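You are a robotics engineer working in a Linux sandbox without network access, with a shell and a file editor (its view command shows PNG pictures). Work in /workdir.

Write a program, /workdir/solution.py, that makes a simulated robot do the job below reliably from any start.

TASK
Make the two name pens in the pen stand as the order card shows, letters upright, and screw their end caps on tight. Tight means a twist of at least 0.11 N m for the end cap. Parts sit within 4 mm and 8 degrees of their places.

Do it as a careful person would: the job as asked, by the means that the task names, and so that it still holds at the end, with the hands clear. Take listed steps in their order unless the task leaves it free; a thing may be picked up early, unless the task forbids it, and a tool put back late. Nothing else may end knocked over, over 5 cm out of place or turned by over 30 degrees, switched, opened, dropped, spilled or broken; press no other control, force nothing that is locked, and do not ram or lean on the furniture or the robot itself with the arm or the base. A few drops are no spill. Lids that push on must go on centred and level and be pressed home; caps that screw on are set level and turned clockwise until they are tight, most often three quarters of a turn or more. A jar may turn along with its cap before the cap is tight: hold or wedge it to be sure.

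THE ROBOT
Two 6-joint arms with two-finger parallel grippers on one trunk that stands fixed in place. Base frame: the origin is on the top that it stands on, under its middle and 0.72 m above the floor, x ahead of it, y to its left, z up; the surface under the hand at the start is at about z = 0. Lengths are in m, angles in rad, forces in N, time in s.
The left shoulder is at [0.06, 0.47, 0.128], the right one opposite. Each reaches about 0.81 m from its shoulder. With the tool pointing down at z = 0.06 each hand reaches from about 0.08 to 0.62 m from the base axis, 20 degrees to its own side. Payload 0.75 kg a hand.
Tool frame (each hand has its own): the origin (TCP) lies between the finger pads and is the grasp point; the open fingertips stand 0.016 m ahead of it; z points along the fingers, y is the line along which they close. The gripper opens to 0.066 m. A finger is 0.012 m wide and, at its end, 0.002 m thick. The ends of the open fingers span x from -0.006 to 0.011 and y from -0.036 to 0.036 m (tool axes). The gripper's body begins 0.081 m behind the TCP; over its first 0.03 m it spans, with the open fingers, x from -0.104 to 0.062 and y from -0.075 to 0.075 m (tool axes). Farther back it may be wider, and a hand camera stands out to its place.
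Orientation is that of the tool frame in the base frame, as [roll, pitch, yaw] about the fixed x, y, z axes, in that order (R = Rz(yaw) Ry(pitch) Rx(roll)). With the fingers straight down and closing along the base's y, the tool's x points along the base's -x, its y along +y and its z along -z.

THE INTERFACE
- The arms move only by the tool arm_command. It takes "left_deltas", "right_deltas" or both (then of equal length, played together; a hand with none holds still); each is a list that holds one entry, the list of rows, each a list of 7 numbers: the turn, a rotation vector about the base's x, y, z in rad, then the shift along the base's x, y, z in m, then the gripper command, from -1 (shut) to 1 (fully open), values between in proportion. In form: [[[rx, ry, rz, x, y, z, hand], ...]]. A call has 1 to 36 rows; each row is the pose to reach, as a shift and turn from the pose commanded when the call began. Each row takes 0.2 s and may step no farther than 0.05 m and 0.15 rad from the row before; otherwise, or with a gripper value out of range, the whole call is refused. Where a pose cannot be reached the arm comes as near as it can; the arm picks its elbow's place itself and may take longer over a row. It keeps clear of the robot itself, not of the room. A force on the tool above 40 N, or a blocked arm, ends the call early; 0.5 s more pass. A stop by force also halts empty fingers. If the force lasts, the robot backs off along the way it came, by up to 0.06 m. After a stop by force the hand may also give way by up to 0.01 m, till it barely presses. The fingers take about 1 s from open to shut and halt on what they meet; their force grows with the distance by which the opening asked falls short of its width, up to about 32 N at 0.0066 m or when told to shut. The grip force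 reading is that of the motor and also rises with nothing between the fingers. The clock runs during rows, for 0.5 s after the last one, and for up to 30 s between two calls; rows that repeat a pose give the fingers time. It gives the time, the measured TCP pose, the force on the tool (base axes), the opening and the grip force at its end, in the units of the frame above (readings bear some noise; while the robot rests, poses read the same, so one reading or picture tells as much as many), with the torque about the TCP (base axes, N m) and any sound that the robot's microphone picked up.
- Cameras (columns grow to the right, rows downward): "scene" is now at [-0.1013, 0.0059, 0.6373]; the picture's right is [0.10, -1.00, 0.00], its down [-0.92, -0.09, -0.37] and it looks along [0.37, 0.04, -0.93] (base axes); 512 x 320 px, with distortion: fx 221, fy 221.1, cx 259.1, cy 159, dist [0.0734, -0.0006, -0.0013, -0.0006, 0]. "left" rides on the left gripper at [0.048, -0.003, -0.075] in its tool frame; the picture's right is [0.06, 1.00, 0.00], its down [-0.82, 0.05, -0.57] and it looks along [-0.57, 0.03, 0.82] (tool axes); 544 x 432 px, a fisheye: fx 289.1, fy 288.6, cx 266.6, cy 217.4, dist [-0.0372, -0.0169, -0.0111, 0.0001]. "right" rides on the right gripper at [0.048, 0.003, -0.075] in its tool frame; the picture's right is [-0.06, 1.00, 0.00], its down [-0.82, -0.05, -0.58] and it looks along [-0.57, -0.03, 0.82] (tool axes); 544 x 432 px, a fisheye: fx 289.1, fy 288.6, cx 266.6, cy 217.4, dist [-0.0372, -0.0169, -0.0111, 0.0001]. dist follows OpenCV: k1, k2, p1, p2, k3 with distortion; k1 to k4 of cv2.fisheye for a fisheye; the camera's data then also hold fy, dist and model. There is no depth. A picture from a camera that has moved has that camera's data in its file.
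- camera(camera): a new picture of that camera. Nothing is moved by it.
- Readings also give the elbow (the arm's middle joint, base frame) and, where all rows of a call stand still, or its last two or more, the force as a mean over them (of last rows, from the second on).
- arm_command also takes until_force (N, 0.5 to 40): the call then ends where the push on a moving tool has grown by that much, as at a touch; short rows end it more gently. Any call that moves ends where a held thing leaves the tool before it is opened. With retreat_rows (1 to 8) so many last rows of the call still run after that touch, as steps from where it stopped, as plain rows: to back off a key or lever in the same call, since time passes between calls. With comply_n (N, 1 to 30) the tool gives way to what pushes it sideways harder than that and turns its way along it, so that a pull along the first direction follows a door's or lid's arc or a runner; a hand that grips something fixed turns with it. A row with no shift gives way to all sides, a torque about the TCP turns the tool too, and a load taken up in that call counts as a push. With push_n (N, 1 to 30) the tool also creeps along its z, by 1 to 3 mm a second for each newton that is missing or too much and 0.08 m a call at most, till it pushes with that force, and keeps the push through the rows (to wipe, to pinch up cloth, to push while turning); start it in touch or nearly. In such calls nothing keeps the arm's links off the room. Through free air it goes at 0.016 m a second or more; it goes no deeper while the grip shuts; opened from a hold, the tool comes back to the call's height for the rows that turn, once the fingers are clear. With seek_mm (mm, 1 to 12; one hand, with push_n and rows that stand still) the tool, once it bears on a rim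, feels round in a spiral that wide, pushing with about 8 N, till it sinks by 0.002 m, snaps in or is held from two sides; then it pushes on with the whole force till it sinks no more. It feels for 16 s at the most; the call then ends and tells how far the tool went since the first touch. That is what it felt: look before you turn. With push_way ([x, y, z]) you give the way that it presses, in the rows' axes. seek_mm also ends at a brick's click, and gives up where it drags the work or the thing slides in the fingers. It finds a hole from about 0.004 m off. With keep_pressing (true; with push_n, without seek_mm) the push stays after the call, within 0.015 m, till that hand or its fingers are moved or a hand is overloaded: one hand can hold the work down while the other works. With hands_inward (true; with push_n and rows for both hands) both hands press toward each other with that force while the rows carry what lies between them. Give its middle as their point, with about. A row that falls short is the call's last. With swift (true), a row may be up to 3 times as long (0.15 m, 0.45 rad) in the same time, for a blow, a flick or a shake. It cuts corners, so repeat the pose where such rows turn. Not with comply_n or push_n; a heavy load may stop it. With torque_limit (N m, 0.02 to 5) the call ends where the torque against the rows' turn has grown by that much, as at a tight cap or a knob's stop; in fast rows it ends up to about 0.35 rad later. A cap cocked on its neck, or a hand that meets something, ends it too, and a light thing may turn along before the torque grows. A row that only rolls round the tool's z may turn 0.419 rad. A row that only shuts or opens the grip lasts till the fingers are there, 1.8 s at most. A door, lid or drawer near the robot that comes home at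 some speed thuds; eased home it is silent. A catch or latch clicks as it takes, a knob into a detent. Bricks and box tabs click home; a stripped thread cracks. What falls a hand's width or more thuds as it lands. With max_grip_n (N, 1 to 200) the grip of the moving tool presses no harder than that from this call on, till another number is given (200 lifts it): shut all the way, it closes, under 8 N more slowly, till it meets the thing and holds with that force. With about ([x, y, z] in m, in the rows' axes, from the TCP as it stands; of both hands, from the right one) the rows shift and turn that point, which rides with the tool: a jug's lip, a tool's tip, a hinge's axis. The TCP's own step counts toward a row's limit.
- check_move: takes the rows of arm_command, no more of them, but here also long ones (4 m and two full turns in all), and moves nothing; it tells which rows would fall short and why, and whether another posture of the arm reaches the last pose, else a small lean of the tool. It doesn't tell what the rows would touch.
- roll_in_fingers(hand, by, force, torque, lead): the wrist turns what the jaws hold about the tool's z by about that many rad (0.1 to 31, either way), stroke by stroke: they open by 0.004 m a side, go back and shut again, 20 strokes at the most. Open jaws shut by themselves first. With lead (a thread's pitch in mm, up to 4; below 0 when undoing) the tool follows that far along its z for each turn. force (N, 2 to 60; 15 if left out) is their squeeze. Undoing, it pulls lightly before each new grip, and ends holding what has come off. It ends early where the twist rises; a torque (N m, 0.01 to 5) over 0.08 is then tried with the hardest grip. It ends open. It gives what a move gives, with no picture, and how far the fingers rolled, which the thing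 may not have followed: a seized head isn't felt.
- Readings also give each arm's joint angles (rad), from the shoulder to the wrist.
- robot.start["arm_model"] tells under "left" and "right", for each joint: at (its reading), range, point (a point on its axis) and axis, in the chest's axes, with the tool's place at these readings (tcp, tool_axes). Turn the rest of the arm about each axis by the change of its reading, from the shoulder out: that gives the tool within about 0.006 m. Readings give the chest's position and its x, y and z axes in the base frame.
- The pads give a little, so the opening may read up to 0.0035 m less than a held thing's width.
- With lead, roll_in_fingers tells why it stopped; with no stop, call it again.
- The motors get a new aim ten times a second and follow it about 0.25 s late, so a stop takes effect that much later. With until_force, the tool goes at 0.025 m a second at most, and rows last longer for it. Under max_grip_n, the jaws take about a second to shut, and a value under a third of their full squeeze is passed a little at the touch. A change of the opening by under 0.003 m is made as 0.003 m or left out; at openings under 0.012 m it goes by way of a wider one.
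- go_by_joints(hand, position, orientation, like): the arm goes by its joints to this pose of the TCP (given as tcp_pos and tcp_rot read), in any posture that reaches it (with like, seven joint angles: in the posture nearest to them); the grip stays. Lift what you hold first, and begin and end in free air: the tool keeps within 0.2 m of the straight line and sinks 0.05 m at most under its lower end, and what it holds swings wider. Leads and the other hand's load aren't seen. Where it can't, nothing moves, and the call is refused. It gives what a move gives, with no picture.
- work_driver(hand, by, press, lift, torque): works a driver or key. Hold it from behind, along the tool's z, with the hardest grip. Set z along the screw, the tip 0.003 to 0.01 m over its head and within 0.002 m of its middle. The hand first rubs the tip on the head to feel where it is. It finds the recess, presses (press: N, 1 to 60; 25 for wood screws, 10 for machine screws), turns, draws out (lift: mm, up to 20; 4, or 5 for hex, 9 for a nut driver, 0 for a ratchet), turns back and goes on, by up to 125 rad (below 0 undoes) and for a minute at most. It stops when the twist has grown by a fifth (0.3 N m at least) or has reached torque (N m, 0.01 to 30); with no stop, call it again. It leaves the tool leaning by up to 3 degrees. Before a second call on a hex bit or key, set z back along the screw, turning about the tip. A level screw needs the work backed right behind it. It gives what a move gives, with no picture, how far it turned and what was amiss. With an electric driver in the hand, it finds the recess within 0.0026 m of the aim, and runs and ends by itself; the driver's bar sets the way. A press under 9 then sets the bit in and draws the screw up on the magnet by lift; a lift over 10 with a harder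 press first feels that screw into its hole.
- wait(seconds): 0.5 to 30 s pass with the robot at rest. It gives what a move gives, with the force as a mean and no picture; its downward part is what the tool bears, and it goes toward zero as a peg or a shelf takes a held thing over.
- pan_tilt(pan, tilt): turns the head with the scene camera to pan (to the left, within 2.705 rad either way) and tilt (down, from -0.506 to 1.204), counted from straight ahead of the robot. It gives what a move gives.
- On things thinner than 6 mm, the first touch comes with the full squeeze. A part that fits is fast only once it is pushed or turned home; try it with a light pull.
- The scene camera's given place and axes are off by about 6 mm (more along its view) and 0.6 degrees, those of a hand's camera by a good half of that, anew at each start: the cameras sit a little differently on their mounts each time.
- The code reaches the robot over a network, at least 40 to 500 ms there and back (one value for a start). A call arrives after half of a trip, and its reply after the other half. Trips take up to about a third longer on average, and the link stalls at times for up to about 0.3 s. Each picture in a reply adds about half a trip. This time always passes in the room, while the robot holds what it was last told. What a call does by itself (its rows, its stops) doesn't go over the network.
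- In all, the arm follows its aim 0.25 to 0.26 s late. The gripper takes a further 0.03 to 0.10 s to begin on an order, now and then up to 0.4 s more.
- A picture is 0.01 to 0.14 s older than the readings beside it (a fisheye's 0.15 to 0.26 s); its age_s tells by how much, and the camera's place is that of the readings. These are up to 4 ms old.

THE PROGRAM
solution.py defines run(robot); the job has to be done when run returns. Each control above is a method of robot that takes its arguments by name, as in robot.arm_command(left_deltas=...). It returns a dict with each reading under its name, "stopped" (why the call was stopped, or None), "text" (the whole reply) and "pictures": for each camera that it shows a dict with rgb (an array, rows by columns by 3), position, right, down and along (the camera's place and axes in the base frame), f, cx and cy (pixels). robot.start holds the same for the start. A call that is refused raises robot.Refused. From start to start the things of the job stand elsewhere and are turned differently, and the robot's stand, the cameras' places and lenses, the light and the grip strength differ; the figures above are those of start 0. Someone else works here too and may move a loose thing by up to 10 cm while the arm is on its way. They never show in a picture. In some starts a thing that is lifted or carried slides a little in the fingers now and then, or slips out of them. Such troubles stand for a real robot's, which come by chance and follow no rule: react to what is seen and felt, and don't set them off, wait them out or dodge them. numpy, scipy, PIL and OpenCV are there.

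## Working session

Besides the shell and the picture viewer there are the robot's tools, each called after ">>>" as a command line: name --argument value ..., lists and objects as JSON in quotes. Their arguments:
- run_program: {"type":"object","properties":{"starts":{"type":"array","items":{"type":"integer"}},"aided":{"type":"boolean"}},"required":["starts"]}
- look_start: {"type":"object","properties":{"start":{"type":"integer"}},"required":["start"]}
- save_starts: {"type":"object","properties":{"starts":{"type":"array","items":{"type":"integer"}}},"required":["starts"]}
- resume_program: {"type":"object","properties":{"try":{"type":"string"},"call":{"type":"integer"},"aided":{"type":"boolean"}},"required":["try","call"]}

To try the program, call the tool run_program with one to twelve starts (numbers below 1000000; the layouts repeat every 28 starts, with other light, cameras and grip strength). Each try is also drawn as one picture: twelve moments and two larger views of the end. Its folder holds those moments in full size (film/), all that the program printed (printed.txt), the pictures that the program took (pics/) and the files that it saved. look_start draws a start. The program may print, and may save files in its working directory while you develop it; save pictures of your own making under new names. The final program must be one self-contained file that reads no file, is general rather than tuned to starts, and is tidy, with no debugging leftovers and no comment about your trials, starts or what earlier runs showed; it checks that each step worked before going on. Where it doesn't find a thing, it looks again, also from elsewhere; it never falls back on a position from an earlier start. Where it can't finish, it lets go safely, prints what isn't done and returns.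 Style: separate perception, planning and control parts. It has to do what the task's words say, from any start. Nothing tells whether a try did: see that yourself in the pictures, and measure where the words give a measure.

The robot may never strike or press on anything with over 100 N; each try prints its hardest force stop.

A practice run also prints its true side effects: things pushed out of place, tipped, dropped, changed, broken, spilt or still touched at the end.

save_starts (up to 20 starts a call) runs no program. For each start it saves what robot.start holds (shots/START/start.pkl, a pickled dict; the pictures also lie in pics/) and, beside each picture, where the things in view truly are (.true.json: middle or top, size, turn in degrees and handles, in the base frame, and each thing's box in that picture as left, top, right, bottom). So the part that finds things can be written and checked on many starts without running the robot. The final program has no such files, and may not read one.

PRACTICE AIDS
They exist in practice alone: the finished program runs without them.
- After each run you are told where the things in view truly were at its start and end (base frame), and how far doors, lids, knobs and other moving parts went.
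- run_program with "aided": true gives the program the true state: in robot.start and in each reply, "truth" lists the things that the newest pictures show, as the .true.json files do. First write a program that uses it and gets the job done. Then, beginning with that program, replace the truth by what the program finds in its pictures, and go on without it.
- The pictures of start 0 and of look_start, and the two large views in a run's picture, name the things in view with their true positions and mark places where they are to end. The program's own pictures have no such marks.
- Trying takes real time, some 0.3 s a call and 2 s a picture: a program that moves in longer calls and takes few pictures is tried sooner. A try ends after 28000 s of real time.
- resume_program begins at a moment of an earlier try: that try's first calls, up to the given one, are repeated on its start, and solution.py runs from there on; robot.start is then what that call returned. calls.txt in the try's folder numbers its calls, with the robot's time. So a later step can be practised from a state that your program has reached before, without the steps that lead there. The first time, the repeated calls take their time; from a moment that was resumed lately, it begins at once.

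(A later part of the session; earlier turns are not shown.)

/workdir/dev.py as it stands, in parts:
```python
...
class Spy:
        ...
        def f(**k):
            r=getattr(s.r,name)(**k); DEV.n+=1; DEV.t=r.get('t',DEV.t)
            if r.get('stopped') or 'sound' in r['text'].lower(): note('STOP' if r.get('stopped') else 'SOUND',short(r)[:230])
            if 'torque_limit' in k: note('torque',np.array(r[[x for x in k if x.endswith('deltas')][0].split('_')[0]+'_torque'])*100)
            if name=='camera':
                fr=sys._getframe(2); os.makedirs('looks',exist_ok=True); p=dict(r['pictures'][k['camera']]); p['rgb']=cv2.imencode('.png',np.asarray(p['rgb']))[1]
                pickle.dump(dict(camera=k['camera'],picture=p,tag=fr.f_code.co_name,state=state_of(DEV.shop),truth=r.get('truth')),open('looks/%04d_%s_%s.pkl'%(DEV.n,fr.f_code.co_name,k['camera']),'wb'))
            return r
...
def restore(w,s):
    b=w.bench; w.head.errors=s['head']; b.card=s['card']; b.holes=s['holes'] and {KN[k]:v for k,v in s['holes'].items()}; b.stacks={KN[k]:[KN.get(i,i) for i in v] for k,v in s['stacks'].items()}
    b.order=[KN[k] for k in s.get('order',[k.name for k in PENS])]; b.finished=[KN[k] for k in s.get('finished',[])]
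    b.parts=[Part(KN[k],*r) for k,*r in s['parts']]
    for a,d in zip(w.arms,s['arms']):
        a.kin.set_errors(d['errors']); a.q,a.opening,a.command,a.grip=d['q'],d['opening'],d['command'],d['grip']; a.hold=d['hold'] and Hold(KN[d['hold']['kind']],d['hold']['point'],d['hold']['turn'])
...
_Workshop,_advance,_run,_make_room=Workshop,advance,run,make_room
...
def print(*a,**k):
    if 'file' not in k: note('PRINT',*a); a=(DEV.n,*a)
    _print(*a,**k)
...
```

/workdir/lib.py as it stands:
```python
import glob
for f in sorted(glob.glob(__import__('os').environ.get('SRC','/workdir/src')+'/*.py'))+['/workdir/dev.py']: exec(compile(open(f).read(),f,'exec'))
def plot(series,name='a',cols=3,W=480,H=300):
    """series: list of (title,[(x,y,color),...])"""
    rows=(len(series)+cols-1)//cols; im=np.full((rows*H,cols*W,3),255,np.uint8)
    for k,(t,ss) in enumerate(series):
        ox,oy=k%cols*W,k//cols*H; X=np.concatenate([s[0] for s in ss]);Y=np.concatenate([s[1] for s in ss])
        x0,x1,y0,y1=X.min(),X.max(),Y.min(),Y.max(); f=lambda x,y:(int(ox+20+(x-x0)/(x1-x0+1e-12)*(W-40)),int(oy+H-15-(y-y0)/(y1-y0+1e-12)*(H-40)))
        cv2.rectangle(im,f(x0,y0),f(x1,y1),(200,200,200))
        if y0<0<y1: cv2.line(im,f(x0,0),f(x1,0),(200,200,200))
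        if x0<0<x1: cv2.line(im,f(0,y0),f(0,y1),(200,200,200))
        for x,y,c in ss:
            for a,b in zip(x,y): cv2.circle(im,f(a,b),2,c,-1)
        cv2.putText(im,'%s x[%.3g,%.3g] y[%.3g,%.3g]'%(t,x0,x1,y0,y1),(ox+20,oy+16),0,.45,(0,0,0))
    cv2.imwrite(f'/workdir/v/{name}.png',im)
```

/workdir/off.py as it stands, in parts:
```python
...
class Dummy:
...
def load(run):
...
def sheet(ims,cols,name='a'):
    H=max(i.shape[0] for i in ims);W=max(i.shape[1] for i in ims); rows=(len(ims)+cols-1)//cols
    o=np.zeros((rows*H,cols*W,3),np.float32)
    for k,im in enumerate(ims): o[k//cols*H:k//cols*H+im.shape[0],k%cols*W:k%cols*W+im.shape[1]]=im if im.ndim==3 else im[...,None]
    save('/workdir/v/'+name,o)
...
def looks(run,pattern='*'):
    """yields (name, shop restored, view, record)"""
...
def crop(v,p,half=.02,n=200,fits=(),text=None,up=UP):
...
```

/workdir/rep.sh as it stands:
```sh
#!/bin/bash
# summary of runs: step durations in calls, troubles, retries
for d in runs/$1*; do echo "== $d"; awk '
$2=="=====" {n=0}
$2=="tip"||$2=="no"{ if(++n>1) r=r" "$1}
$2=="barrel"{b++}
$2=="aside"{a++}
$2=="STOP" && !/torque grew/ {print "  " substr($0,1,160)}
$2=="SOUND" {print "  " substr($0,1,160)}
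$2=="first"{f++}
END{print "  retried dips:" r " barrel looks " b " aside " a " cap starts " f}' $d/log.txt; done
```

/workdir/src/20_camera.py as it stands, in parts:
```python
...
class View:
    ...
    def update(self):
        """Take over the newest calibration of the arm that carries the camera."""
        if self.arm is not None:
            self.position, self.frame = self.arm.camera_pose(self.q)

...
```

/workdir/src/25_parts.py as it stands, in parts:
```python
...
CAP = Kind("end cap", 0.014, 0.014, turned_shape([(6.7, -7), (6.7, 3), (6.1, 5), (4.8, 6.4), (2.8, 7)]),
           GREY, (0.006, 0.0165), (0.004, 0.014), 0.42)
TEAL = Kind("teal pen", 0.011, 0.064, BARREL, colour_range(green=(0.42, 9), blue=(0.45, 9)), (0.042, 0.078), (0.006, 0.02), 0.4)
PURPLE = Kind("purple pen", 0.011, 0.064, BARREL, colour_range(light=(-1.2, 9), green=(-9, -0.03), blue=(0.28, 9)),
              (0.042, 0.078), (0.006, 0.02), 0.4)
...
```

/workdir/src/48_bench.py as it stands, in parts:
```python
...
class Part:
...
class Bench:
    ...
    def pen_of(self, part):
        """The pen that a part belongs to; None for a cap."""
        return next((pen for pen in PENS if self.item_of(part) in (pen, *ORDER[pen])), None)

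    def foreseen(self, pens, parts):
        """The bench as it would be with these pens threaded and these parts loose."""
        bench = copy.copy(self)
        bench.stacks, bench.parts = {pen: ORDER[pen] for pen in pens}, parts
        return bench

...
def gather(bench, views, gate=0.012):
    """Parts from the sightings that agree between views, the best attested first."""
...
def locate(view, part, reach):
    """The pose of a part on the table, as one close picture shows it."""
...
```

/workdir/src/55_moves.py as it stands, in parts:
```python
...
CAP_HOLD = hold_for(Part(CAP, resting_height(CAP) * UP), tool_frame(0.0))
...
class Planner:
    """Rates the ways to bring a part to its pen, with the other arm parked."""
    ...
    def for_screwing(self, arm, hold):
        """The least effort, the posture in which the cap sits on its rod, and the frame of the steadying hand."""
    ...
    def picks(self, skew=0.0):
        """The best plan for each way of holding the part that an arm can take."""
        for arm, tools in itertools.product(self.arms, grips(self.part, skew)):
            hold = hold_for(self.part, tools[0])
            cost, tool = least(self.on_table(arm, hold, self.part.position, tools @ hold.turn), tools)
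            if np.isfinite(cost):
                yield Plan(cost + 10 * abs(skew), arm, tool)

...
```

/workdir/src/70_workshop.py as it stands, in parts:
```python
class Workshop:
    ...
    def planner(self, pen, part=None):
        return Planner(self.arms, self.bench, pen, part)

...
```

>>> run_program --starts '[55,56,57,58,59,60,61,62,63,64,65,66]'

```text
start 55: the program ran to its end; ended at 1396 s after 876 calls; force stops 0; side effects: none; picture: runs/061_start55/film.png
truly, at the start (base frame, m): teal pen middle [0.268, -0.303, 0.006], turned 169.0 degrees; letter bead middle [0.434, 0.036, 0.008], turned 152.0 degrees; letter bead middle [0.344, -0.012, 0.008], turned -20.0 degrees; letter bead middle [0.037, 0.26, 0.008], turned -51.0 degrees; letter bead middle [0.442, 0.274, 0.008], turned -38.0 degrees; letter bead middle [0.319, 0.177, 0.008], turned -19.0 degrees; letter bead middle [0.178, -0.051, 0.008], turned 147.0 degrees; pink round bead middle [0.323, -0.125, 0.007], turned -98.0 degrees; purple pen middle [0.354, -0.281, 0.006], turned -167.0 degrees; yellow round bead middle [0.416, -0.216, 0.011], turned -96.0 degrees; letter bead middle [0.127, 0.178, 0.008], turned 34.0 degrees; letter bead middle [0.315, 0.078, 0.008], turned 55.0 degrees; letter bead middle [0.367, 0.353, 0.008], turned 37.0 degrees; letter bead middle [0.199, 0.001, 0.008], turned -54.0 degrees; yellow round bead middle [0.21, -0.229, 0.011], turned 176.0 degrees; end cap middle [0.131, -0.359, 0.007], turned 30.0 degrees
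truly, at the end (base frame, m): teal pen middle [0.267, -0.005, 0.099], turned 156.0 degrees; letter bead middle [0.265, -0.005, 0.151], turned 93.0 degrees; letter bead middle [0.267, -0.005, 0.106], turned -178.0 degrees; letter bead middle [0.266, -0.005, 0.136], turned 93.0 degrees; letter bead middle [0.266, -0.005, 0.121], turned 2.0 degrees; letter bead middle [0.267, -0.005, 0.091], turned -178.0 degrees; letter bead middle [0.264, -0.005, 0.166], turned 91.0 degrees; pink round bead middle [0.264, -0.005, 0.181], turned 171.0 degrees; purple pen middle [0.269, -0.096, 0.099], turned 117.0 degrees; yellow round bead middle [0.269, -0.096, 0.095], turned 30.0 degrees; letter bead middle [0.269, -0.096, 0.113], turned -81.0 degrees; letter bead middle [0.267, -0.097, 0.143], turned 97.0 degrees; letter bead middle [0.268, -0.097, 0.128], turned 95.0 degrees; letter bead middle [0.267, -0.097, 0.158], turned 7.0 degrees; yellow round bead middle [0.267, -0.097, 0.177], turned 85.0 degrees; end cap middle [0.264, -0.004, 0.196], turned 141.0 degrees
876 calls 876 t 1395.9 real 1827

start 56: the program ran to its end; ended at 1162 s after 820 calls; force stops 0; side effects: none; picture: runs/061_start56/film.png
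truly, at the start (base frame, m): teal pen middle [0.368, -0.226, 0.006], turned 173.0 degrees; letter bead middle [0.049, 0.136, 0.008], turned 105.0 degrees; letter bead middle [0.133, 0.189, 0.008], turned -135.0 degrees; letter bead middle [0.295, 0.088, 0.008], turned -47.0 degrees; letter bead middle [0.175, -0.178, 0.008], turned -177.0 degrees; letter bead middle [0.401, 0.13, 0.008], turned -148.0 degrees; letter bead middle [0.347, 0.007, 0.008], turned 174.0 degrees; pink round bead middle [0.201, -0.214, 0.007], turned 149.0 degrees; purple pen middle [0.273, -0.285, 0.006], turned -179.0 degrees; yellow round bead middle [0.308, -0.123, 0.011], turned -80.0 degrees; letter bead middle [0.323, 0.271, 0.008], turned -86.0 degrees; letter bead middle [0.051, 0.262, 0.008], turned -26.0 degrees; letter bead middle [0.301, 0.178, 0.008], turned -137.0 degrees; letter bead middle [0.182, 0.117, 0.008], turned 99.0 degrees; yellow round bead middle [-0.058, -0.122, 0.011], turned 151.0 degrees; end cap middle [0.039, -0.21, 0.007], turned -137.0 degrees
truly, at the end (base frame, m): teal pen middle [0.218, -0.004, 0.099], turned -84.0 degrees; letter bead middle [0.218, -0.004, 0.091], turned 165.0 degrees; letter bead middle [0.217, -0.004, 0.106], turned 75.0 degrees; letter bead middle [0.216, -0.004, 0.121], turned -25.0 degrees; letter bead middle [0.216, -0.004, 0.136], turned -20.0 degrees; letter bead middle [0.215, -0.004, 0.151], turned 71.0 degrees; letter bead middle [0.215, -0.003, 0.166], turned 164.0 degrees; pink round bead middle [0.215, -0.004, 0.181], turned -34.0 degrees; purple pen middle [0.219, -0.092, 0.099], turned -68.0 degrees; yellow round bead middle [0.219, -0.089, 0.177], turned -120.0 degrees; letter bead middle [0.219, -0.09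, 0.158], turned 82.0 degrees; yellow round bead middle [0.219, -0.092, 0.095], turned -158.0 degrees; end cap middle [0.219, -0.088, 0.196], turned -65.0 degrees; end cap middle [0.215, -0.003, 0.196], turned -80.0 degrees; succulent middle [0.62, 0.53, 0.053], turned -90.0 degrees; sticky notes middle [0.62, -0.61, 0.005], turned -73.0 degrees
820 calls 820 t 1162.3 real 1502

start 57: the program ran to its end; ended at 1119 s after 863 calls; force stops 0; side effects: none; picture: runs/061_start57/film.png
truly, at the start (base frame, m): teal pen middle [0.244, -0.199, 0.006], turned -158.0 degrees; letter bead middle [0.21, -0.037, 0.008], turned -32.0 degrees; letter bead middle [0.387, 0.169, 0.008], turned -5.0 degrees; letter bead middle [0.224, 0.273, 0.008], turned -66.0 degrees; letter bead middle [0.187, 0.24, 0.008], turned -58.0 degrees; letter bead middle [0.107, 0.281, 0.008], turned 12.0 degrees; letter bead middle [0.302, 0.225, 0.008], turned 51.0 degrees; pink round bead middle [0.372, -0.062, 0.007], turned -135.0 degrees; purple pen middle [0.349, -0.314, 0.006], turned -162.0 degrees; yellow round bead middle [0.13, -0.085, 0.011], turned 174.0 degrees; letter bead middle [0.39, 0.004, 0.008], turned -59.0 degrees; letter bead middle [0.112, 0.019, 0.008], turned 10.0 degrees; letter bead middle [0.104, 0.199, 0.008], turned 16.0 degrees; letter bead middle [0.092, -0.041, 0.008], turned -58.0 degrees; yellow round bead middle [0.528, -0.238, 0.011], turned -158.0 degrees; end cap middle [0.088, -0.252, 0.007], turned -42.0 degrees
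truly, at the end (base frame, m): teal pen middle [0.273, 0.046, 0.099], turned 142.0 degrees; letter bead middle [0.275, 0.048, 0.151], turned -90.0 degrees; letter bead middle [0.273, 0.046, 0.106], turned -87.0 degrees; letter bead middle [0.275, 0.047, 0.136], turned 0.0 degrees; letter bead middle [0.274, 0.047, 0.121], turned -179.0 degrees; letter bead middle [0.273, 0.047, 0.091], turned 11.0 degrees; letter bead middle [0.276, 0.048, 0.166], turned -84.0 degrees; pink round bead middle [0.277, 0.048, 0.181], turned -78.0 degrees; purple pen middle [0.27, -0.043, 0.099], turned 114.0 degrees; yellow round bead middle [0.269, -0.043, 0.095], turned 92.0 degrees; letter bead middle [0.269, -0.043, 0.113], turned -88.0 degrees; letter bead middle [0.269, -0.042, 0.128], turned -88.0 degrees; letter bead middle [0.269, -0.042, 0.143], turned -87.0 degrees; letter bead middle [0.269, -0.041, 0.158], turned -178.0 degrees; yellow round bead middle [0.269, -0.04, 0.177], turned -60.0 degrees; end cap middle [0.269, -0.04, 0.196], turned 60.0 degrees
863 calls 863 t 1118.9 real 1437

start 58: the program ran to its end; ended at 1077 s after 720 calls; force stops 0; side effects: none; picture: runs/061_start58/film.png
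truly, at the start (base frame, m): teal pen middle [0.302, -0.265, 0.006], turned 180.0 degrees; letter bead middle [0.365, 0.041, 0.008], turned 6.0 degrees; letter bead middle [0.287, 0.193, 0.008], turned -123.0 degrees; letter bead middle [0.274, 0.147, 0.008], turned -139.0 degrees; letter bead middle [0.163, 0.142, 0.008], turned 24.0 degrees; letter bead middle [0.362, 0.081, 0.008], turned 112.0 degrees; letter bead middle [0.38, -0.049, 0.008], turned -133.0 degrees; pink round bead middle [0.123, -0.031, 0.007], turned 83.0 degrees; purple pen middle [0.376, -0.255, 0.006], turned -179.0 degrees; yellow round bead middle [0.435, 0.027, 0.011], turned 15.0 degrees; letter bead middle [0.336, 0.289, 0.008], turned 173.0 degrees; letter bead middle [0.108, 0.288, 0.008], turned -69.0 degrees; letter bead middle [0.405, 0.157, 0.008], turned 41.0 degrees; letter bead middle [0.275, -0.134, 0.008], turned -150.0 degrees; yellow round bead middle [0.448, -0.118, 0.011], turned 35.0 degrees; end cap middle [0.105, -0.269, 0.007], turned 154.0 degrees
truly, at the end (base frame, m): teal pen middle [0.273, 0.044, 0.099], turned 165.0 degrees; letter bead middle [0.275, 0.044, 0.151], turned 90.0 degrees; letter bead middle [0.274, 0.044, 0.106], turned -84.0 degrees; letter bead middle [0.274, 0.044, 0.136], turned -89.0 degrees; letter bead middle [0.274, 0.044, 0.121], turned -85.0 degrees; letter bead middle [0.272, 0.045, 0.091], turned 92.0 degrees; letter bead middle [0.276, 0.044, 0.166], turned 179.0 degrees; pink round bead middle [0.276, 0.043, 0.181], turned 160.0 degrees; purple pen middle [0.269, -0.046, 0.099], turned 114.0 degrees; yellow round bead middle [0.269, -0.046, 0.095], turned -57.0 degrees; letter bead middle [0.269, -0.047, 0.113], turned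 -23.0 degrees; letter bead middle [0.268, -0.047, 0.143], turned 160.0 degrees; letter bead middle [0.268, -0.047, 0.128], turned 67.0 degrees; letter bead middle [0.268, -0.048, 0.158], turned 161.0 degrees; yellow round bead middle [0.267, -0.048, 0.177], turned 89.0 degrees; end cap middle [0.105, -0.269, 0.007], turned 154.0 degrees
718 Trouble with the teal pen: no hand can bring the end cap to its place
718 Trouble with the teal pen: no hand can bring the end cap to its place
718 Trouble with the teal pen: no hand can bring the end cap to its place
718 Trouble with the teal pen: no hand can bring the end cap to its place
718 Trouble with the teal pen: no hand can bring the end cap to its place
718 Trouble with the teal pen: no hand can bring the end cap to its place
720 Not done on the teal pen: end cap, tightening the cap
720 calls 720 t 1077.1 real 1247

start 59: the program ran to its end; ended at 1164 s after 877 calls; force stops 0; side effects: none; picture: runs/061_start59/film.png
truly, at the start (base frame, m): teal pen middle [0.16, -0.124, 0.006], turned 158.0 degrees; letter bead middle [0.197, 0.517, 0.008], turned 28.0 degrees; letter bead middle [0.366, 0.292, 0.008], turned 151.0 degrees; letter bead middle [0.416, 0.495, 0.008], turned 88.0 degrees; letter bead middle [0.329, 0.127, 0.008], turned -16.0 degrees; letter bead middle [0.106, 0.342, 0.008], turned 19.0 degrees; letter bead middle [0.131, 0.044, 0.008], turned 68.0 degrees; pink round bead middle [0.031, -0.211, 0.007], turned 7.0 degrees; purple pen middle [0.282, -0.136, 0.006], turned 173.0 degrees; yellow round bead middle [0.196, -0.281, 0.011], turned -52.0 degrees; letter bead middle [0.324, 0.288, 0.008], turned 96.0 degrees; letter bead middle [0.105, 0.09, 0.008],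 turned 17.0 degrees; letter bead middle [0.071, 0.285, 0.008], turned -16.0 degrees; letter bead middle [0.289, 0.11, 0.008], turned -54.0 degrees; yellow round bead middle [0.055, -0.071, 0.011], turned -103.0 degrees; end cap middle [0.152, -0.286, 0.007], turned -67.0 degrees
truly, at the end (base frame, m): teal pen middle [0.221, 0.142, 0.099], turned -123.0 degrees; letter bead middle [0.221, 0.143, 0.091], turned 149.0 degrees; letter bead middle [0.221, 0.143, 0.106], turned 56.0 degrees; letter bead middle [0.221, 0.141, 0.121], turned 56.0 degrees; letter bead middle [0.221, 0.141, 0.136], turned -34.0 degrees; letter bead middle [0.221, 0.14, 0.151], turned 147.0 degrees; letter bead middle [0.221, 0.14, 0.166], turned 147.0 degrees; pink round bead middle [0.222, 0.139, 0.181], turned -147.0 degrees; purple pen middle [0.221, 0.056, 0.099], turned -49.0 degrees; yellow round bead middle [0.221, 0.056, 0.095], turned -145.0 degrees; letter bead middle [0.222, 0.056, 0.113], turned 33.0 degrees; letter bead middle [0.222, 0.057, 0.128], turned -44.0 degrees; letter bead middle [0.222, 0.057, 0.143], turned -72.0 degrees; letter bead middle [0.223, 0.057, 0.158], turned 109.0 degrees; yellow round bead middle [0.223, 0.058, 0.177], turned -121.0 degrees; end cap middle [0.223, 0.058, 0.196], turned -20.0 degrees
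877 calls 877 t 1163.8 real 1563

start 60: the program ran to its end; ended at 1269 s after 886 calls; force stops 0; side effects: none; picture: runs/061_start60/film.png
truly, at the start (base frame, m): teal pen middle [0.248, -0.245, 0.006], turned 170.0 degrees; letter bead middle [0.121, 0.101, 0.008], turned 24.0 degrees; letter bead middle [0.393, 0.076, 0.008], turned -20.0 degrees; letter bead middle [0.012, 0.178, 0.008], turned 119.0 degrees; letter bead middle [0.116, 0.044, 0.008], turned 71.0 degrees; letter bead middle [0.216, 0.448, 0.008], turned 130.0 degrees; letter bead middle [0.398, -0.174, 0.008], turned -142.0 degrees; pink round bead middle [0.257, 0.132, 0.007], turned -130.0 degrees; purple pen middle [0.332, -0.265, 0.006], turned 171.0 degrees; yellow round bead middle [0.377, 0.024, 0.011], turned 40.0 degrees; letter bead middle [0.313, 0.354, 0.008], turned -69.0 degrees; letter bead middle [0.182, 0.334, 0.008], turned 176.0 degrees; letter bead middle [0.305, 0.229, 0.008], turned 179.0 degrees; letter bead middle [0.461, 0.115, 0.008], turned -110.0 degrees; yellow round bead middle [0.427, -0.24, 0.011], turned 167.0 degrees; end cap middle [0.164, -0.065, 0.007], turned -82.0 degrees
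truly, at the end (base frame, m): teal pen middle [0.273, 0.046, 0.099], turned 141.0 degrees; letter bead middle [0.273, 0.046, 0.091], turned 93.0 degrees; letter bead middle [0.274, 0.046, 0.106], turned 6.0 degrees; letter bead middle [0.275, 0.047, 0.136], turned 5.0 degrees; letter bead middle [0.274, 0.046, 0.121], turned -175.0 degrees; letter bead middle [0.276, 0.047, 0.151], turned -85.0 degrees; letter bead middle [0.276, 0.048, 0.166], turned 3.0 degrees; pink round bead middle [0.277, 0.048, 0.181], turned -51.0 degrees; purple pen middle [0.271, -0.047, 0.099], turned -69.0 degrees; yellow round bead middle [0.27, -0.046, 0.095], turned 71.0 degrees; letter bead middle [0.271, -0.047, 0.113], turned 91.0 degrees; letter bead middle [0.271, -0.047, 0.143], turned 1.0 degrees; letter bead middle [0.27, -0.047, 0.128], turned -89.0 degrees; letter bead middle [0.271, -0.047, 0.158], turned -177.0 degrees; yellow round bead middle [0.271, -0.048, 0.177], turned -139.0 degrees; end cap middle [0.271, -0.048, 0.196], turned -133.0 degrees
184 Trouble with the purple pen: the letter bead is not where it was
886 calls 886 t 1269.2 real 1616

start 61: the program ran to its end; ended at 1383 s after 878 calls; force stops 0; side effects: none; picture: runs/061_start61/film.png
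truly, at the start (base frame, m): teal pen middle [0.195, -0.182, 0.006], turned 179.0 degrees; letter bead middle [0.275, 0.442, 0.008], turned -138.0 degrees; letter bead middle [0.245, 0.177, 0.008], turned -145.0 degrees; letter bead middle [0.184, 0.285, 0.008], turned -165.0 degrees; letter bead middle [0.479, 0.311, 0.008], turned 133.0 degrees; letter bead middle [0.448, 0.081, 0.008], turned 51.0 degrees; letter bead middle [0.425, 0.01, 0.008], turned 116.0 degrees; pink round bead middle [0.123, -0.364, 0.007], turned 38.0 degrees; purple pen middle [0.291, -0.23, 0.006], turned -179.0 degrees; yellow round bead middle [0.4, -0.148, 0.011], turned 112.0 degrees; letter bead middle [0.361, 0.165, 0.008], turned 141.0 degrees; letter bead middle [0.127, 0.14, 0.008], turned -49.0 degrees; letter bead middle [0.133, 0.212, 0.008], turned 179.0 degrees; letter bead middle [0.37, 0.036, 0.008], turned 20.0 degrees; yellow round bead middle [0.349, -0.076, 0.011], turned 15.0 degrees; end cap middle [0.14, -0.008, 0.007], turned 78.0 degrees
truly, at the end (base frame, m): teal pen middle [0.273, 0.096, 0.099], turned 142.0 degrees; letter bead middle [0.273, 0.096, 0.091], turned -109.0 degrees; letter bead middle [0.273, 0.097, 0.106], turned -107.0 degrees; letter bead middle [0.275, 0.097, 0.121], turned -108.0 degrees; letter bead middle [0.275, 0.098, 0.136], turned -21.0 degrees; letter bead middle [0.276, 0.098, 0.151], turned -22.0 degrees; letter bead middle [0.276, 0.098, 0.166], turned 69.0 degrees; pink round bead middle [0.277, 0.099, 0.181], turned 38.0 degrees; purple pen middle [0.273, 0.003, 0.099], turned 162.0 degrees; yellow round bead middle [0.272, 0.003, 0.095], turned -108.0 degrees; letter bead middle [0.273, 0.002, 0.113], turned -58.0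 degrees; letter bead middle [0.274, 0.002, 0.128], turned 33.0 degrees; letter bead middle [0.274, 0.001, 0.143], turned 33.0 degrees; letter bead middle [0.275, 0.001, 0.158], turned -130.0 degrees; yellow round bead middle [0.275, 0.0, 0.177], turned 40.0 degrees; end cap middle [0.277, 0.099, 0.196], turned 36.0 degrees
652 Trouble with the purple pen: the letter bead is not where it was
878 calls 878 t 1383.3 real 1758

start 62: the program ran to its end; ended at 1926 s after 1080 calls; force stops 0; side effects: none; picture: runs/061_start62/film.png
truly, at the start (base frame, m): teal pen middle [0.393, -0.365, 0.006], turned 180.0 degrees; letter bead middle [0.208, 0.013, 0.008], turned 103.0 degrees; letter bead middle [0.384, 0.219, 0.008], turned 19.0 degrees; letter bead middle [0.233, 0.148, 0.008], turned -134.0 degrees; letter bead middle [0.24, 0.188, 0.008], turned -133.0 degrees; letter bead middle [0.159, 0.219, 0.008], turned -114.0 degrees; letter bead middle [0.157, -0.048, 0.008], turned -121.0 degrees; pink round bead middle [0.396, -0.203, 0.007], turned 153.0 degrees; purple pen middle [0.348, -0.269, 0.006], turned -173.0 degrees; yellow round bead middle [0.334, -0.064, 0.011], turned 47.0 degrees; letter bead middle [0.381, 0.096, 0.008], turned 1.0 degrees; letter bead middle [0.358, 0.007, 0.008], turned 169.0 degrees; letter bead middle [0.2, 0.073, 0.008], turned -143.0 degrees; letter bead middle [0.407, 0.009, 0.008], turned -81.0 degrees; yellow round bead middle [0.159, -0.322, 0.011], turned 83.0 degrees; end cap middle [0.065, -0.111, 0.007], turned 142.0 degrees
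truly, at the end (base frame, m): teal pen middle [0.273, -0.053, 0.099], turned 139.0 degrees; letter bead middle [0.276, -0.052, 0.151], turned 90.0 degrees; letter bead middle [0.274, -0.053, 0.106], turned 92.0 degrees; letter bead middle [0.274, -0.053, 0.121], turned 88.0 degrees; letter bead middle [0.275, -0.052, 0.136], turned 93.0 degrees; letter bead middle [0.273, -0.054, 0.091], turned 2.0 degrees; letter bead middle [0.276, -0.052, 0.166], turned -90.0 degrees; pink round bead middle [0.276, -0.051, 0.181], turned -163.0 degrees; purple pen middle [0.27, -0.142, 0.099], turned 116.0 degrees; yellow round bead middle [0.27, -0.138, 0.177], turned -88.0 degrees; letter bead middle [0.27, -0.141, 0.113], turned -108.0 degrees; letter bead middle [0.27, -0.14, 0.143], turned -107.0 degrees; letter bead middle [0.27, -0.14, 0.128], turned 163.0 degrees; letter bead middle [0.27, -0.139, 0.158], turned -107.0 degrees; yellow round bead middle [0.27, -0.142, 0.095], turned -153.0 degrees; end cap middle [0.065, -0.111, 0.007], turned 142.0 degrees
743 Trouble with the teal pen: the pink bead is not where it was
863 Trouble with the teal pen: no pink bead is to be found
916 Trouble with the teal pen: no pink bead is to be found
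970 Trouble with the teal pen: no pink bead is to be found
1025 Trouble with the teal pen: no pink bead is to be found
1078 Trouble with the teal pen: no pink bead is to be found
1080 Not done on the teal pen: pink bead, end cap, tightening the cap
1080 calls 1080 t 1926.0 real 1871

start 63: the program ran to its end; ended at 1306 s after 853 calls; force stops 0; side effects: none; picture: runs/061_start63/film.png
truly, at the start (base frame, m): teal pen middle [0.306, -0.164, 0.006], turned -179.0 degrees; letter bead middle [0.375, 0.207, 0.008], turned -78.0 degrees; letter bead middle [0.198, 0.241, 0.008], turned -144.0 degrees; letter bead middle [0.203, 0.353, 0.008], turned -101.0 degrees; letter bead middle [0.163, 0.395, 0.008], turned -119.0 degrees; letter bead middle [0.39, 0.254, 0.008], turned 63.0 degrees; letter bead middle [0.177, 0.025, 0.008], turned -164.0 degrees; pink round bead middle [0.382, 0.027, 0.007], turned 150.0 degrees; purple pen middle [0.388, -0.241, 0.006], turned -159.0 degrees; yellow round bead middle [0.042, -0.157, 0.011], turned -137.0 degrees; letter bead middle [0.269, 0.393, 0.008], turned 18.0 degrees; letter bead middle [0.391, 0.422, 0.008], turned -35.0 degrees; letter bead middle [0.32, 0.215, 0.008], turned -156.0 degrees; letter bead middle [0.186, 0.089, 0.008], turned 139.0 degrees; yellow round bead middle [0.064, -0.06, 0.011], turned -161.0 degrees; end cap middle [0.25, -0.071, 0.007], turned -155.0 degrees
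truly, at the end (base frame, m): teal pen middle [0.271, 0.092, 0.099], turned -179.0 degrees; letter bead middle [0.272, 0.09, 0.166], turned 109.0 degrees; pink round bead middle [0.272, 0.089, 0.181], turned -133.0 degrees; purple pen middle [0.271, 0.007, 0.099], turned 127.0 degrees; yellow round bead middle [0.271, 0.007, 0.095], turned 47.0 degrees; letter bead middle [0.272, 0.007, 0.113], turned 152.0 degrees; letter bead middle [0.271, 0.008, 0.143], turned 64.0 degrees; letter bead middle [0.271, 0.007, 0.128], turned -27.0 degrees; letter bead middle [0.272, 0.008, 0.158], turned 150.0 degrees; yellow round bead middle [0.272, 0.008, 0.177], turned 127.0 degrees; end cap middle [0.272, 0.089, 0.196], turned 5.0 degrees; end cap middle [0.273, 0.008, 0.196], turned 136.0 degrees
853 calls 853 t 1305.4 real 1672

start 64: the program ran to its end; ended at 1101 s after 832 calls; force stops 0; side effects: none; picture: runs/061_start64/film.png
truly, at the start (base frame, m): teal pen middle [0.254, -0.219, 0.006], turned 170.0 degrees; letter bead middle [0.32, 0.339, 0.008], turned -28.0 degrees; letter bead middle [0.364, 0.079, 0.008], turned 11.0 degrees; letter bead middle [0.102, 0.049, 0.008], turned -76.0 degrees; letter bead middle [-0.029, 0.231, 0.008], turned 118.0 degrees; letter bead middle [0.369, 0.039, 0.008], turned 7.0 degrees; letter bead middle [0.32, -0.145, 0.008], turned -99.0 degrees; pink round bead middle [0.062, 0.163, 0.007], turned -174.0 degrees; purple pen middle [0.351, -0.273, 0.006], turned -165.0 degrees; yellow round bead middle [0.086, -0.139, 0.011], turned -137.0 degrees; letter bead middle [0.082, -0.024, 0.008], turned 123.0 degrees; letter bead middle [0.219, 0.353, 0.008], turned 146.0 degrees; letter bead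 middle [0.14, -0.114, 0.008], turned -146.0 degrees; letter bead middle [0.349, 0.003, 0.008], turned 5.0 degrees; yellow round bead middle [0.192, -0.264, 0.011], turned 113.0 degrees; end cap middle [0.03, -0.233, 0.007], turned 152.0 degrees
truly, at the end (base frame, m): teal pen middle [0.221, 0.047, 0.099], turned -108.0 degrees; letter bead middle [0.221, 0.046, 0.091], turned 142.0 degrees; letter bead middle [0.221, 0.047, 0.106], turned -33.0 degrees; letter bead middle [0.222, 0.048, 0.136], turned -37.0 degrees; letter bead middle [0.222, 0.047, 0.121], turned -123.0 degrees; letter bead middle [0.222, 0.048, 0.151], turned 56.0 degrees; letter bead middle [0.223, 0.048, 0.166], turned -126.0 degrees; pink round bead middle [0.223, 0.048, 0.181], turned 59.0 degrees; purple pen middle [0.219, -0.044, 0.099], turned -90.0 degrees; yellow round bead middle [0.219, -0.044, 0.095], turned 41.0 degrees; letter bead middle [0.219, -0.044, 0.113], turned 56.0 degrees; letter bead middle [0.219, -0.044, 0.143], turned -37.0 degrees; letter bead middle [0.219, -0.044, 0.128], turned -127.0 degrees; letter bead middle [0.218, -0.044, 0.158], turned 54.0 degrees; yellow round bead middle [0.218, -0.043, 0.177], turned -16.0 degrees; end cap middle [0.223, 0.049, 0.196], turned -49.0 degrees
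832 calls 832 t 1100.5 real 1526

start 65: the program ran to its end; ended at 1290 s after 909 calls; force stops 0; side effects: none; picture: runs/061_start65/film.png
truly, at the start (base frame, m): teal pen middle [0.205, -0.243, 0.006], turned -163.0 degrees; letter bead middle [0.229, 0.389, 0.008], turned -98.0 degrees; letter bead middle [0.216, 0.203, 0.008], turned 173.0 degrees; letter bead middle [0.096, 0.211, 0.008], turned -37.0 degrees; letter bead middle [0.379, 0.332, 0.008], turned 172.0 degrees; letter bead middle [0.281, 0.319, 0.008], turned -53.0 degrees; letter bead middle [0.449, 0.12, 0.008], turned 150.0 degrees; pink round bead middle [0.494, -0.112, 0.007], turned 22.0 degrees; purple pen middle [0.316, -0.125, 0.006], turned 169.0 degrees; yellow round bead middle [0.227, -0.1, 0.011], turned -2.0 degrees; letter bead middle [0.105, 0.009, 0.008], turned 10.0 degrees; letter bead middle [0.334, 0.19, 0.008], turned -70.0 degrees; letter bead middle [0.194, -0.056, 0.008], turned 153.0 degrees; letter bead middle [0.417, 0.334, 0.008], turned -158.0 degrees; yellow round bead middle [0.451, 0.057, 0.011], turned -154.0 degrees; end cap middle [0.135, -0.17, 0.007], turned -179.0 degrees
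truly, at the end (base frame, m): teal pen middle [0.271, 0.093, 0.099], turned -124.0 degrees; letter bead middle [0.271, 0.093, 0.106], turned 53.0 degrees; letter bead middle [0.271, 0.093, 0.121], turned 49.0 degrees; letter bead middle [0.272, 0.092, 0.166], turned 141.0 degrees; purple pen middle [0.27, 0.004, 0.099], turned -78.0 degrees; yellow round bead middle [0.269, 0.004, 0.095], turned -76.0 degrees; letter bead middle [0.269, 0.004, 0.113], turned -97.0 degrees; letter bead middle [0.269, 0.003, 0.143], turned 85.0 degrees; letter bead middle [0.269, 0.003, 0.128], turned -95.0 degrees; letter bead middle [0.269, 0.003, 0.158], turned -95.0 degrees; yellow round bead middle [0.268, 0.003, 0.177], turned -83.0 degrees; end cap middle [0.269, 0.003, 0.196], turned -94.0 degrees; end cap middle [0.272, 0.091, 0.196], turned 32.0 degrees; order card middle [0.596, 0.182, 0.133], turned -91.0 degrees
325 Trouble with the teal pen: the pink bead is not where it was
909 calls 909 t 1290.0 real 1740

start 66: the program ran to its end; ended at 1153 s after 876 calls; force stops 0; side effects: none; picture: runs/061_start66/film.png
truly, at the start (base frame, m): teal pen middle [0.32, -0.245, 0.006], turned -178.0 degrees; letter bead middle [0.176, 0.092, 0.008], turned -146.0 degrees; letter bead middle [0.398, 0.055, 0.008], turned -120.0 degrees; letter bead middle [0.3, 0.15, 0.008], turned 170.0 degrees; letter bead middle [0.381, -0.16, 0.008], turned 90.0 degrees; letter bead middle [0.342, 0.193, 0.008], turned 152.0 degrees; letter bead middle [0.195, -0.033, 0.008], turned -119.0 degrees; pink round bead middle [0.09, -0.106, 0.007], turned 19.0 degrees; purple pen middle [0.366, -0.298, 0.006], turned -177.0 degrees; yellow round bead middle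 [0.271, -0.357, 0.011], turned 126.0 degrees; letter bead middle [0.42, -0.084, 0.008], turned 78.0 degrees; letter bead middle [0.399, 0.229, 0.008], turned 90.0 degrees; letter bead middle [0.189, 0.317, 0.008], turned 94.0 degrees; letter bead middle [0.387, 0.276, 0.008], turned 102.0 degrees; yellow round bead middle [0.349, -0.01, 0.011], turned 79.0 degrees; end cap middle [0.137, -0.196, 0.007], turned 74.0 degrees
truly, at the end (base frame, m): teal pen middle [0.273, 0.045, 0.099], turned 147.0 degrees; letter bead middle [0.273, 0.045, 0.091], turned 76.0 degrees; letter bead middle [0.272, 0.045, 0.106], turned -106.0 degrees; letter bead middle [0.273, 0.046, 0.121], turned 165.0 degrees; letter bead middle [0.274, 0.046, 0.136], turned -104.0 degrees; letter bead middle [0.274, 0.046, 0.151], turned -12.0 degrees; letter bead middle [0.275, 0.046, 0.166], turned 169.0 degrees; pink round bead middle [0.275, 0.046, 0.181], turned 97.0 degrees; purple pen middle [0.27, -0.048, 0.099], turned 113.0 degrees; yellow round bead middle [0.271, -0.051, 0.177], turned -106.0 degrees; letter bead middle [0.27, -0.048, 0.113], turned 157.0 degrees; letter bead middle [0.271, -0.049, 0.143], turned -112.0 degrees; letter bead middle [0.271, -0.049, 0.128], turned 158.0 degrees; letter bead middle [0.27, -0.05, 0.158], turned -112.0 degrees; yellow round bead middle [0.27, -0.048, 0.095], turned -19.0 degrees; end cap middle [0.276, 0.045, 0.196], turned -55.0 degrees
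316 Trouble with the purple pen: the yellow bead is not where it was
876 calls 876 t 1153.1 real 1433
```

```bash
cd /workdir && ./rep.sh 061; echo; grep "=====\|plan\|aside" runs/061_start58/log.txt | cut -c1-110 | (head -8; echo ...; tail -16); echo; grep -B22 -A1 "pink bead is not where" runs/061_start62/log.txt | cut -c1-140
```

```text
== runs/061_start55
  retried dips: barrel looks 6 aside 1 cap starts 3
== runs/061_start56
  retried dips: barrel looks 6 aside  cap starts 2
== runs/061_start57
  retried dips: barrel looks 9 aside 1 cap starts 2
== runs/061_start58
  retried dips: barrel looks 6 aside  cap starts 1
== runs/061_start59
  retried dips: barrel looks 6 aside 3 cap starts 2
== runs/061_start60
  retried dips: 265 barrel looks 6 aside 1 cap starts 2
== runs/061_start61
  retried dips: barrel looks 8 aside 1 cap starts 2
== runs/061_start62
  retried dips: 194 203 barrel looks 7 aside  cap starts 1
== runs/061_start63
  retried dips: barrel looks 9 aside 1 cap starts 2
== runs/061_start64
  retried dips: barrel looks 7 aside 1 cap starts 2
== runs/061_start65
  retried dips: 662 barrel looks 7 aside 2 cap starts 2
== runs/061_start66
  retried dips: 295 barrel looks 6 aside 1 cap starts 2

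83 ===== room purple pen 17 t 141
83 ===== purple pen purple pen t 141
83 plan purple pen right 1.7 [0.383, -0.302, 0.006] True
120 ===== purple pen yellow bead t 216
120 plan yellow bead left 1.1 [0.44, 0.027, 0.011] True
157 ===== purple pen letter bead T t 267
157 plan letter bead T left 1.1 [0.339, 0.289, 0.007] True
195 ===== purple pen letter bead O t 324
...

685 hold 0.61 [-0.4 -0.3 -0.2] -0.43
691 hold 0.61 [-0.4 -0.2 -0.2] -0.42
693 tip 0.71 [  6.8   1.2 147.5] [0. 0. 0.]
695 over [-0.5 -0.4  4.1]
696 dip [-0.2  0.4 -6.8]
697 low [ -1.   -0.1 -34.6] 0.030000000000000002
704 stack 0.49 0.53 [4.4 1.9 0. ] [0.7 0.2 0. ]
704 ===== teal pen pink bead t 1116
704 plan pink bead right 1.4 [0.395, -0.205, 0.007] True
707 inspect pink bead 0.52 [-0.2 -0.2  0. ] 0 [0. 0. 1.]
709 inspect pink bead 0.44 [-0.  -0.3  0. ] 0 [0. 0. 1.]
714 inspect pink bead 0.51 [-0.   0.1  0. ] 0 [0. 0. 1.]
715 grip 0.0157 [0.1 0.2 1.1]
717 hold 0.73 [ 0.1 -0.   0.1] -0.11
723 hold 0.77 [ 0.2 -0.1  0.1] -0.11
725 tip 0.75 [  6.8   3.  147.5] [0. 0. 0.]
726 over [-0.3 -0.7  4.4]
727 dip [ 0.1  0.  -5.3]
728 low [  0.   -0.9 -18.8] 0.015000000000000017
735 stack 0.54 0.26 [5.7 4.1 0. ] [0.5 0.1 0. ]
739 stack 0.24 0.52 [5.9 4.  0. ] [-1.   0.3  0. ]
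743 stack 0.56 0.28 [5.7 4.1 0. ] [-0.2  0.2  0. ]
743 PRINT Trouble with the teal pen: the pink bead is not where it was
809 ===== teal pen pink bead t 1320
```

```bash
cd /workdir && grep "=====\|plan\|aside" runs/061_start58/log.txt | cut -c1-110 | grep -i "cap\|room\|pen pen\|teal pen teal"| head; cat > t_58.py <<'E'
from off import *
d='runs/061_start58'; w=_Workshop(Dummy(pickle.load(open(d+'/start.pkl','rb'))))
for n in (83,718):
    restore(w,pickle.load(open(d+'/state_%d.pkl'%n,'rb'))); b=w.bench
    print(n,[(p.position*1e3).round() for p in b.parts if p.kind is CAP],{k.name:(v*1e3).round() for k,v in b.holes.items()},b.card)
    for p in b.parts:
        if p.kind is CAP:
            pl=w.planner(TEAL,p); print([(x.arm.side,round(float(x.cost),1)) for x in pl.picks()][:30])
    for pens in ([PURPLE],[PURPLE,TEAL],[TEAL],[TEAL,PURPLE]):
        later=b.foreseen(pens,[p for p in b.parts if b.pen_of(p) not in (*pens,None)])
        print([k.name for k in pens],[Planner(w.arms,later,pens[-1]).for_screwing(a,CAP_HOLD)[0] for a in w.arms])
print([w.planner(TEAL).for_screwing(a,CAP_HOLD)[0] for a in w.arms])
E
python3 t_58.py; cat t_v.py | head -20; ls runs/061_start62/looks | sed -n '/073[0-9]\|074[0-3]/p'
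```

```text
83 ===== room purple pen 17 t 141
331 ===== purple pen end cap t 507
331 plan end cap right 2.8 [0.179, -0.312, 0.007] True
442 ===== teal pen teal pen t 681
718 ===== teal pen end cap t 1069
718 ===== teal pen end cap t 1069
718 ===== teal pen end cap t 1069
718 ===== teal pen end cap t 1069
718 ===== teal pen end cap t 1069
718 ===== teal pen end cap t 1069
from off import *
# usage: t_v.py half run:n,n,n ...
ims=[]; half=float(sys.argv[1])
for arg in sys.argv[2:]:
  run,ns=arg.split(':')
  for n in ns.split(','):
   for name,w,v,r in looks(run,'%04d*'%int(n)):
    b=w.bench; a=v.arm; tcp=a.pose()[0]
    if half==0: im=v.rgb.copy(); cv2.putText(im,name,(2,12),0,.42,(255,255,0)); ims.append(im); continue
    if 'inspect' in name: c=min(b.parts,key=lambda p:np.linalg.norm((p.position-tcp)[:2])).position
    elif 'check' in name or 'pick' in name or 'aside' in name: c=a.point(a.hold.point)
    else:
        pen=min(b.holes,key=lambda p:np.linalg.norm((b.holes[p]-tcp)[:2])); c=b.holes[pen]*[1,1,0]+((b.stack_top(pen)+.194)/2 if pen in b.stacks else .06)*UP
    ims.append(crop(v,c,half,240,[],run[-2:]+' '+name))
sheet(ims,5 if half else 2)
0733_look_from_sides_right.pkl
0735_look_from_sides_right.pkl
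0737_look_from_sides_right.pkl
0739_look_from_sides_right.pkl
0741_look_from_sides_right.pkl
0743_look_from_sides_right.pklTraceback (most recent call last):
  File "/workdir/t_58.py", line 2, in <module>
    d='runs/061_start58'; w=_Workshop(Dummy(pickle.load(open(d+'/start.pkl','rb'))))
                            ^^^^^^^^^
NameError: name '_Workshop' is not defined. Did you mean: 'Workshop'?
```

```bash
cd /workdir && sed -i 's/^from off import \*/from off import *\nfrom lib import _Workshop/' t_58.py && python3 t_58.py; python3 t_v.py 0.035 061_start62:733,735,737,739,741,743
```

```text
0 83 [array([ 179., -312.,    7.]), array([278.,  86.,   7.])] {'teal pen': array([275.,  45.,  46.]), 'purple pen': array([275., -45.,  46.])} (array([0.5, 0.1, 0. ]), np.float64(-0.05235987755982989))
0 [('right', 0.8), ('right', 0.5), ('right', 0.5), ('right', 0.5), ('right', 0.5), ('right', 0.5), ('right', 0.5), ('right', 0.6), ('right', 0.6), ('right', 0.6), ('right', 0.6), ('right', 0.6), ('right', 0.6), ('right', 0.6), ('right', 0.7)]
0 []
0 ['purple pen'] [inf, np.float64(2.206907850300753)]
0 ['purple pen', 'teal pen'] [np.float64(2.2151950485671437), inf]
0 ['teal pen'] [np.float64(2.202524156320272), inf]
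0 ['teal pen', 'purple pen'] [inf, np.float64(2.232384556511435)]
0 718 [array([278.,  86.,   7.])] {'teal pen': array([275.,  45.,  46.]), 'purple pen': array([275., -45.,  46.])} (array([0.5, 0.1, 0. ]), np.float64(-0.05235987755982989))
0 []
0 ['purple pen'] [inf, np.float64(2.206907850300753)]
0 ['purple pen', 'teal pen'] [np.float64(2.2151950485671437), inf]
0 ['teal pen'] [np.float64(2.202524156320272), inf]
0 ['teal pen', 'purple pen'] [inf, np.float64(2.232384556511435)]
0 [np.float64(2.2151950485671437), inf]
```

View /workdir/v/a.png

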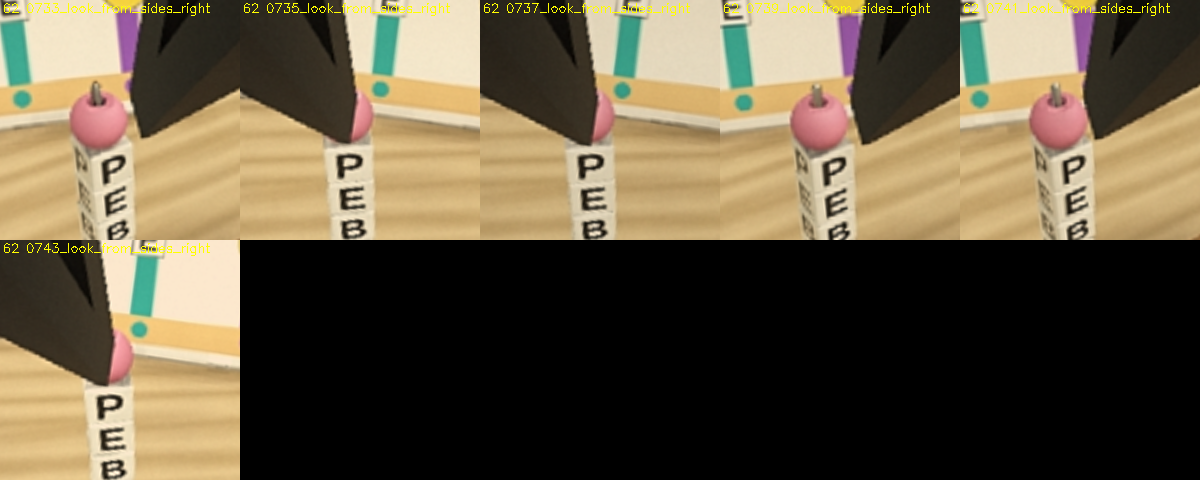

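```bash
cd /workdir && cat > t_gather.py <<'E'
from off import *
from lib import _Workshop
def survey_views(run):
    d=glob.glob('runs/'+run+'*')[0]; L=[]
    for name,w,v,r in looks(run,'00[0-9]*'):
        if 'tour' in name or 'overview' in name: L.append((int(name[:4]),v))
    n=min(int(f.split('_')[-1][:-4]) for f in glob.glob(d+'/state_*.pkl'))
    restore(w,pickle.load(open(d+'/state_%d.pkl'%n,'rb'))); views=[v for k,v in L if k<=n]
    for v in views: v.update()
    return w,views
if __name__=='__main__':
    w,views=survey_views('061_start58'); b=w.bench; b.parts=[]; ims=[]
    for p in gather(b,views):
        if p.kind is CAP and p.weight>.2:
            sc=[locate(v,Part(CAP,pl),.004).score for v,pl in p.sighted]
            print((p.position*1e3).round(),round(p.weight,2),len(p.sighted),np.round(sc,2).tolist())
            ims+=[crop(v,pl,.035,200,[],str((p.position[:2]*1e3).round())) for v,pl in p.sighted[:5]]
    sheet(ims[:18],6)
E
python3 t_gather.py
```

```text
0 [ 381. -339.    7.] 2.24 5 [0.54, 0.53, 0.66, 0.6, 0.62]
0 [ 179. -311.    7.] 2.19 7 [0.64, 0.59, 0.61, 0.47, 0.63, 0.71, 0.59]
0 [277.  87.   7.] 1.96 3 [0.42, 0.43, 0.44]
0 [ 111. -270.    7.] 1.93 6 [0.69, 0.57, 0.72, 0.75, 0.7, 0.55]
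0 [180. 299.   7.] 1.21 2 [0.08, 0.09]
0 [ 51. -12.   7.] 0.81 2 [0.35, 0.29]
0 [ 258. -182.    7.] 0.73 1 [0.14]
0 [ 259. -143.    7.] 0.73 1 [0.15]
0 [ 235. -167.    7.] 0.71 1 [0.13]
0 [ 235. -254.    7.] 0.71 1 [0.15]
0 [ 170. -229.    7.] 0.61 1 [0.16]
0 [112. 288.   7.] 0.5 3 [0.74, 0.73, 0.69]
0 [335. 151.   7.] 0.48 1 [0.14]
0 [ 172. -210.    7.] 0.47 1 [0.27]
0 [  27. -215.    7.] 0.47 1 [0.16]
0 [ 112. -205.    7.] 0.44 1 [0.18]
0 [ 176. -150.    7.] 0.41 1 [0.28]
0 [ 122. -334.    7.] 0.4 1 [0.21]
0 [  48. -196.    7.] 0.4 1 [0.27]
0 [ 119. -113.    7.] 0.4 1 [0.16]
0 [212. -94.   7.] 0.39 1 [0.18]
0 [-44. 266.   7.] 0.39 1 [0.35]
0 [350. 158.   7.] 0.39 1 [0.15]
0 [331. 171.   7.] 0.38 1 [0.16]
0 [155. -98.   7.] 0.37 1 [0.24]
0 [ 307. -254.    7.] 0.3 1 [0.5]
0 [150. -13.   7.] 0.29 1 [0.19]
0 [ 183. -640.    7.] 0.29 1 [0.46]
0 [   6. -241.    7.] 0.29 1 [0.18]
0 [154.   6.   7.] 0.28 1 [0.18]
0 [ 40. 290.   7.] 0.27 1 [0.21]
0 [ 144. -650.    7.] 0.27 1 [0.83]
0 [-32. 131.   7.] 0.25 1 [0.69]
0 [387. -49.   7.] 0.25 1 [0.55]
0 [ 282. -134.    7.] 0.23 1 [0.76]
0 [ 308. -175.    7.] 0.23 1 [0.59]
```

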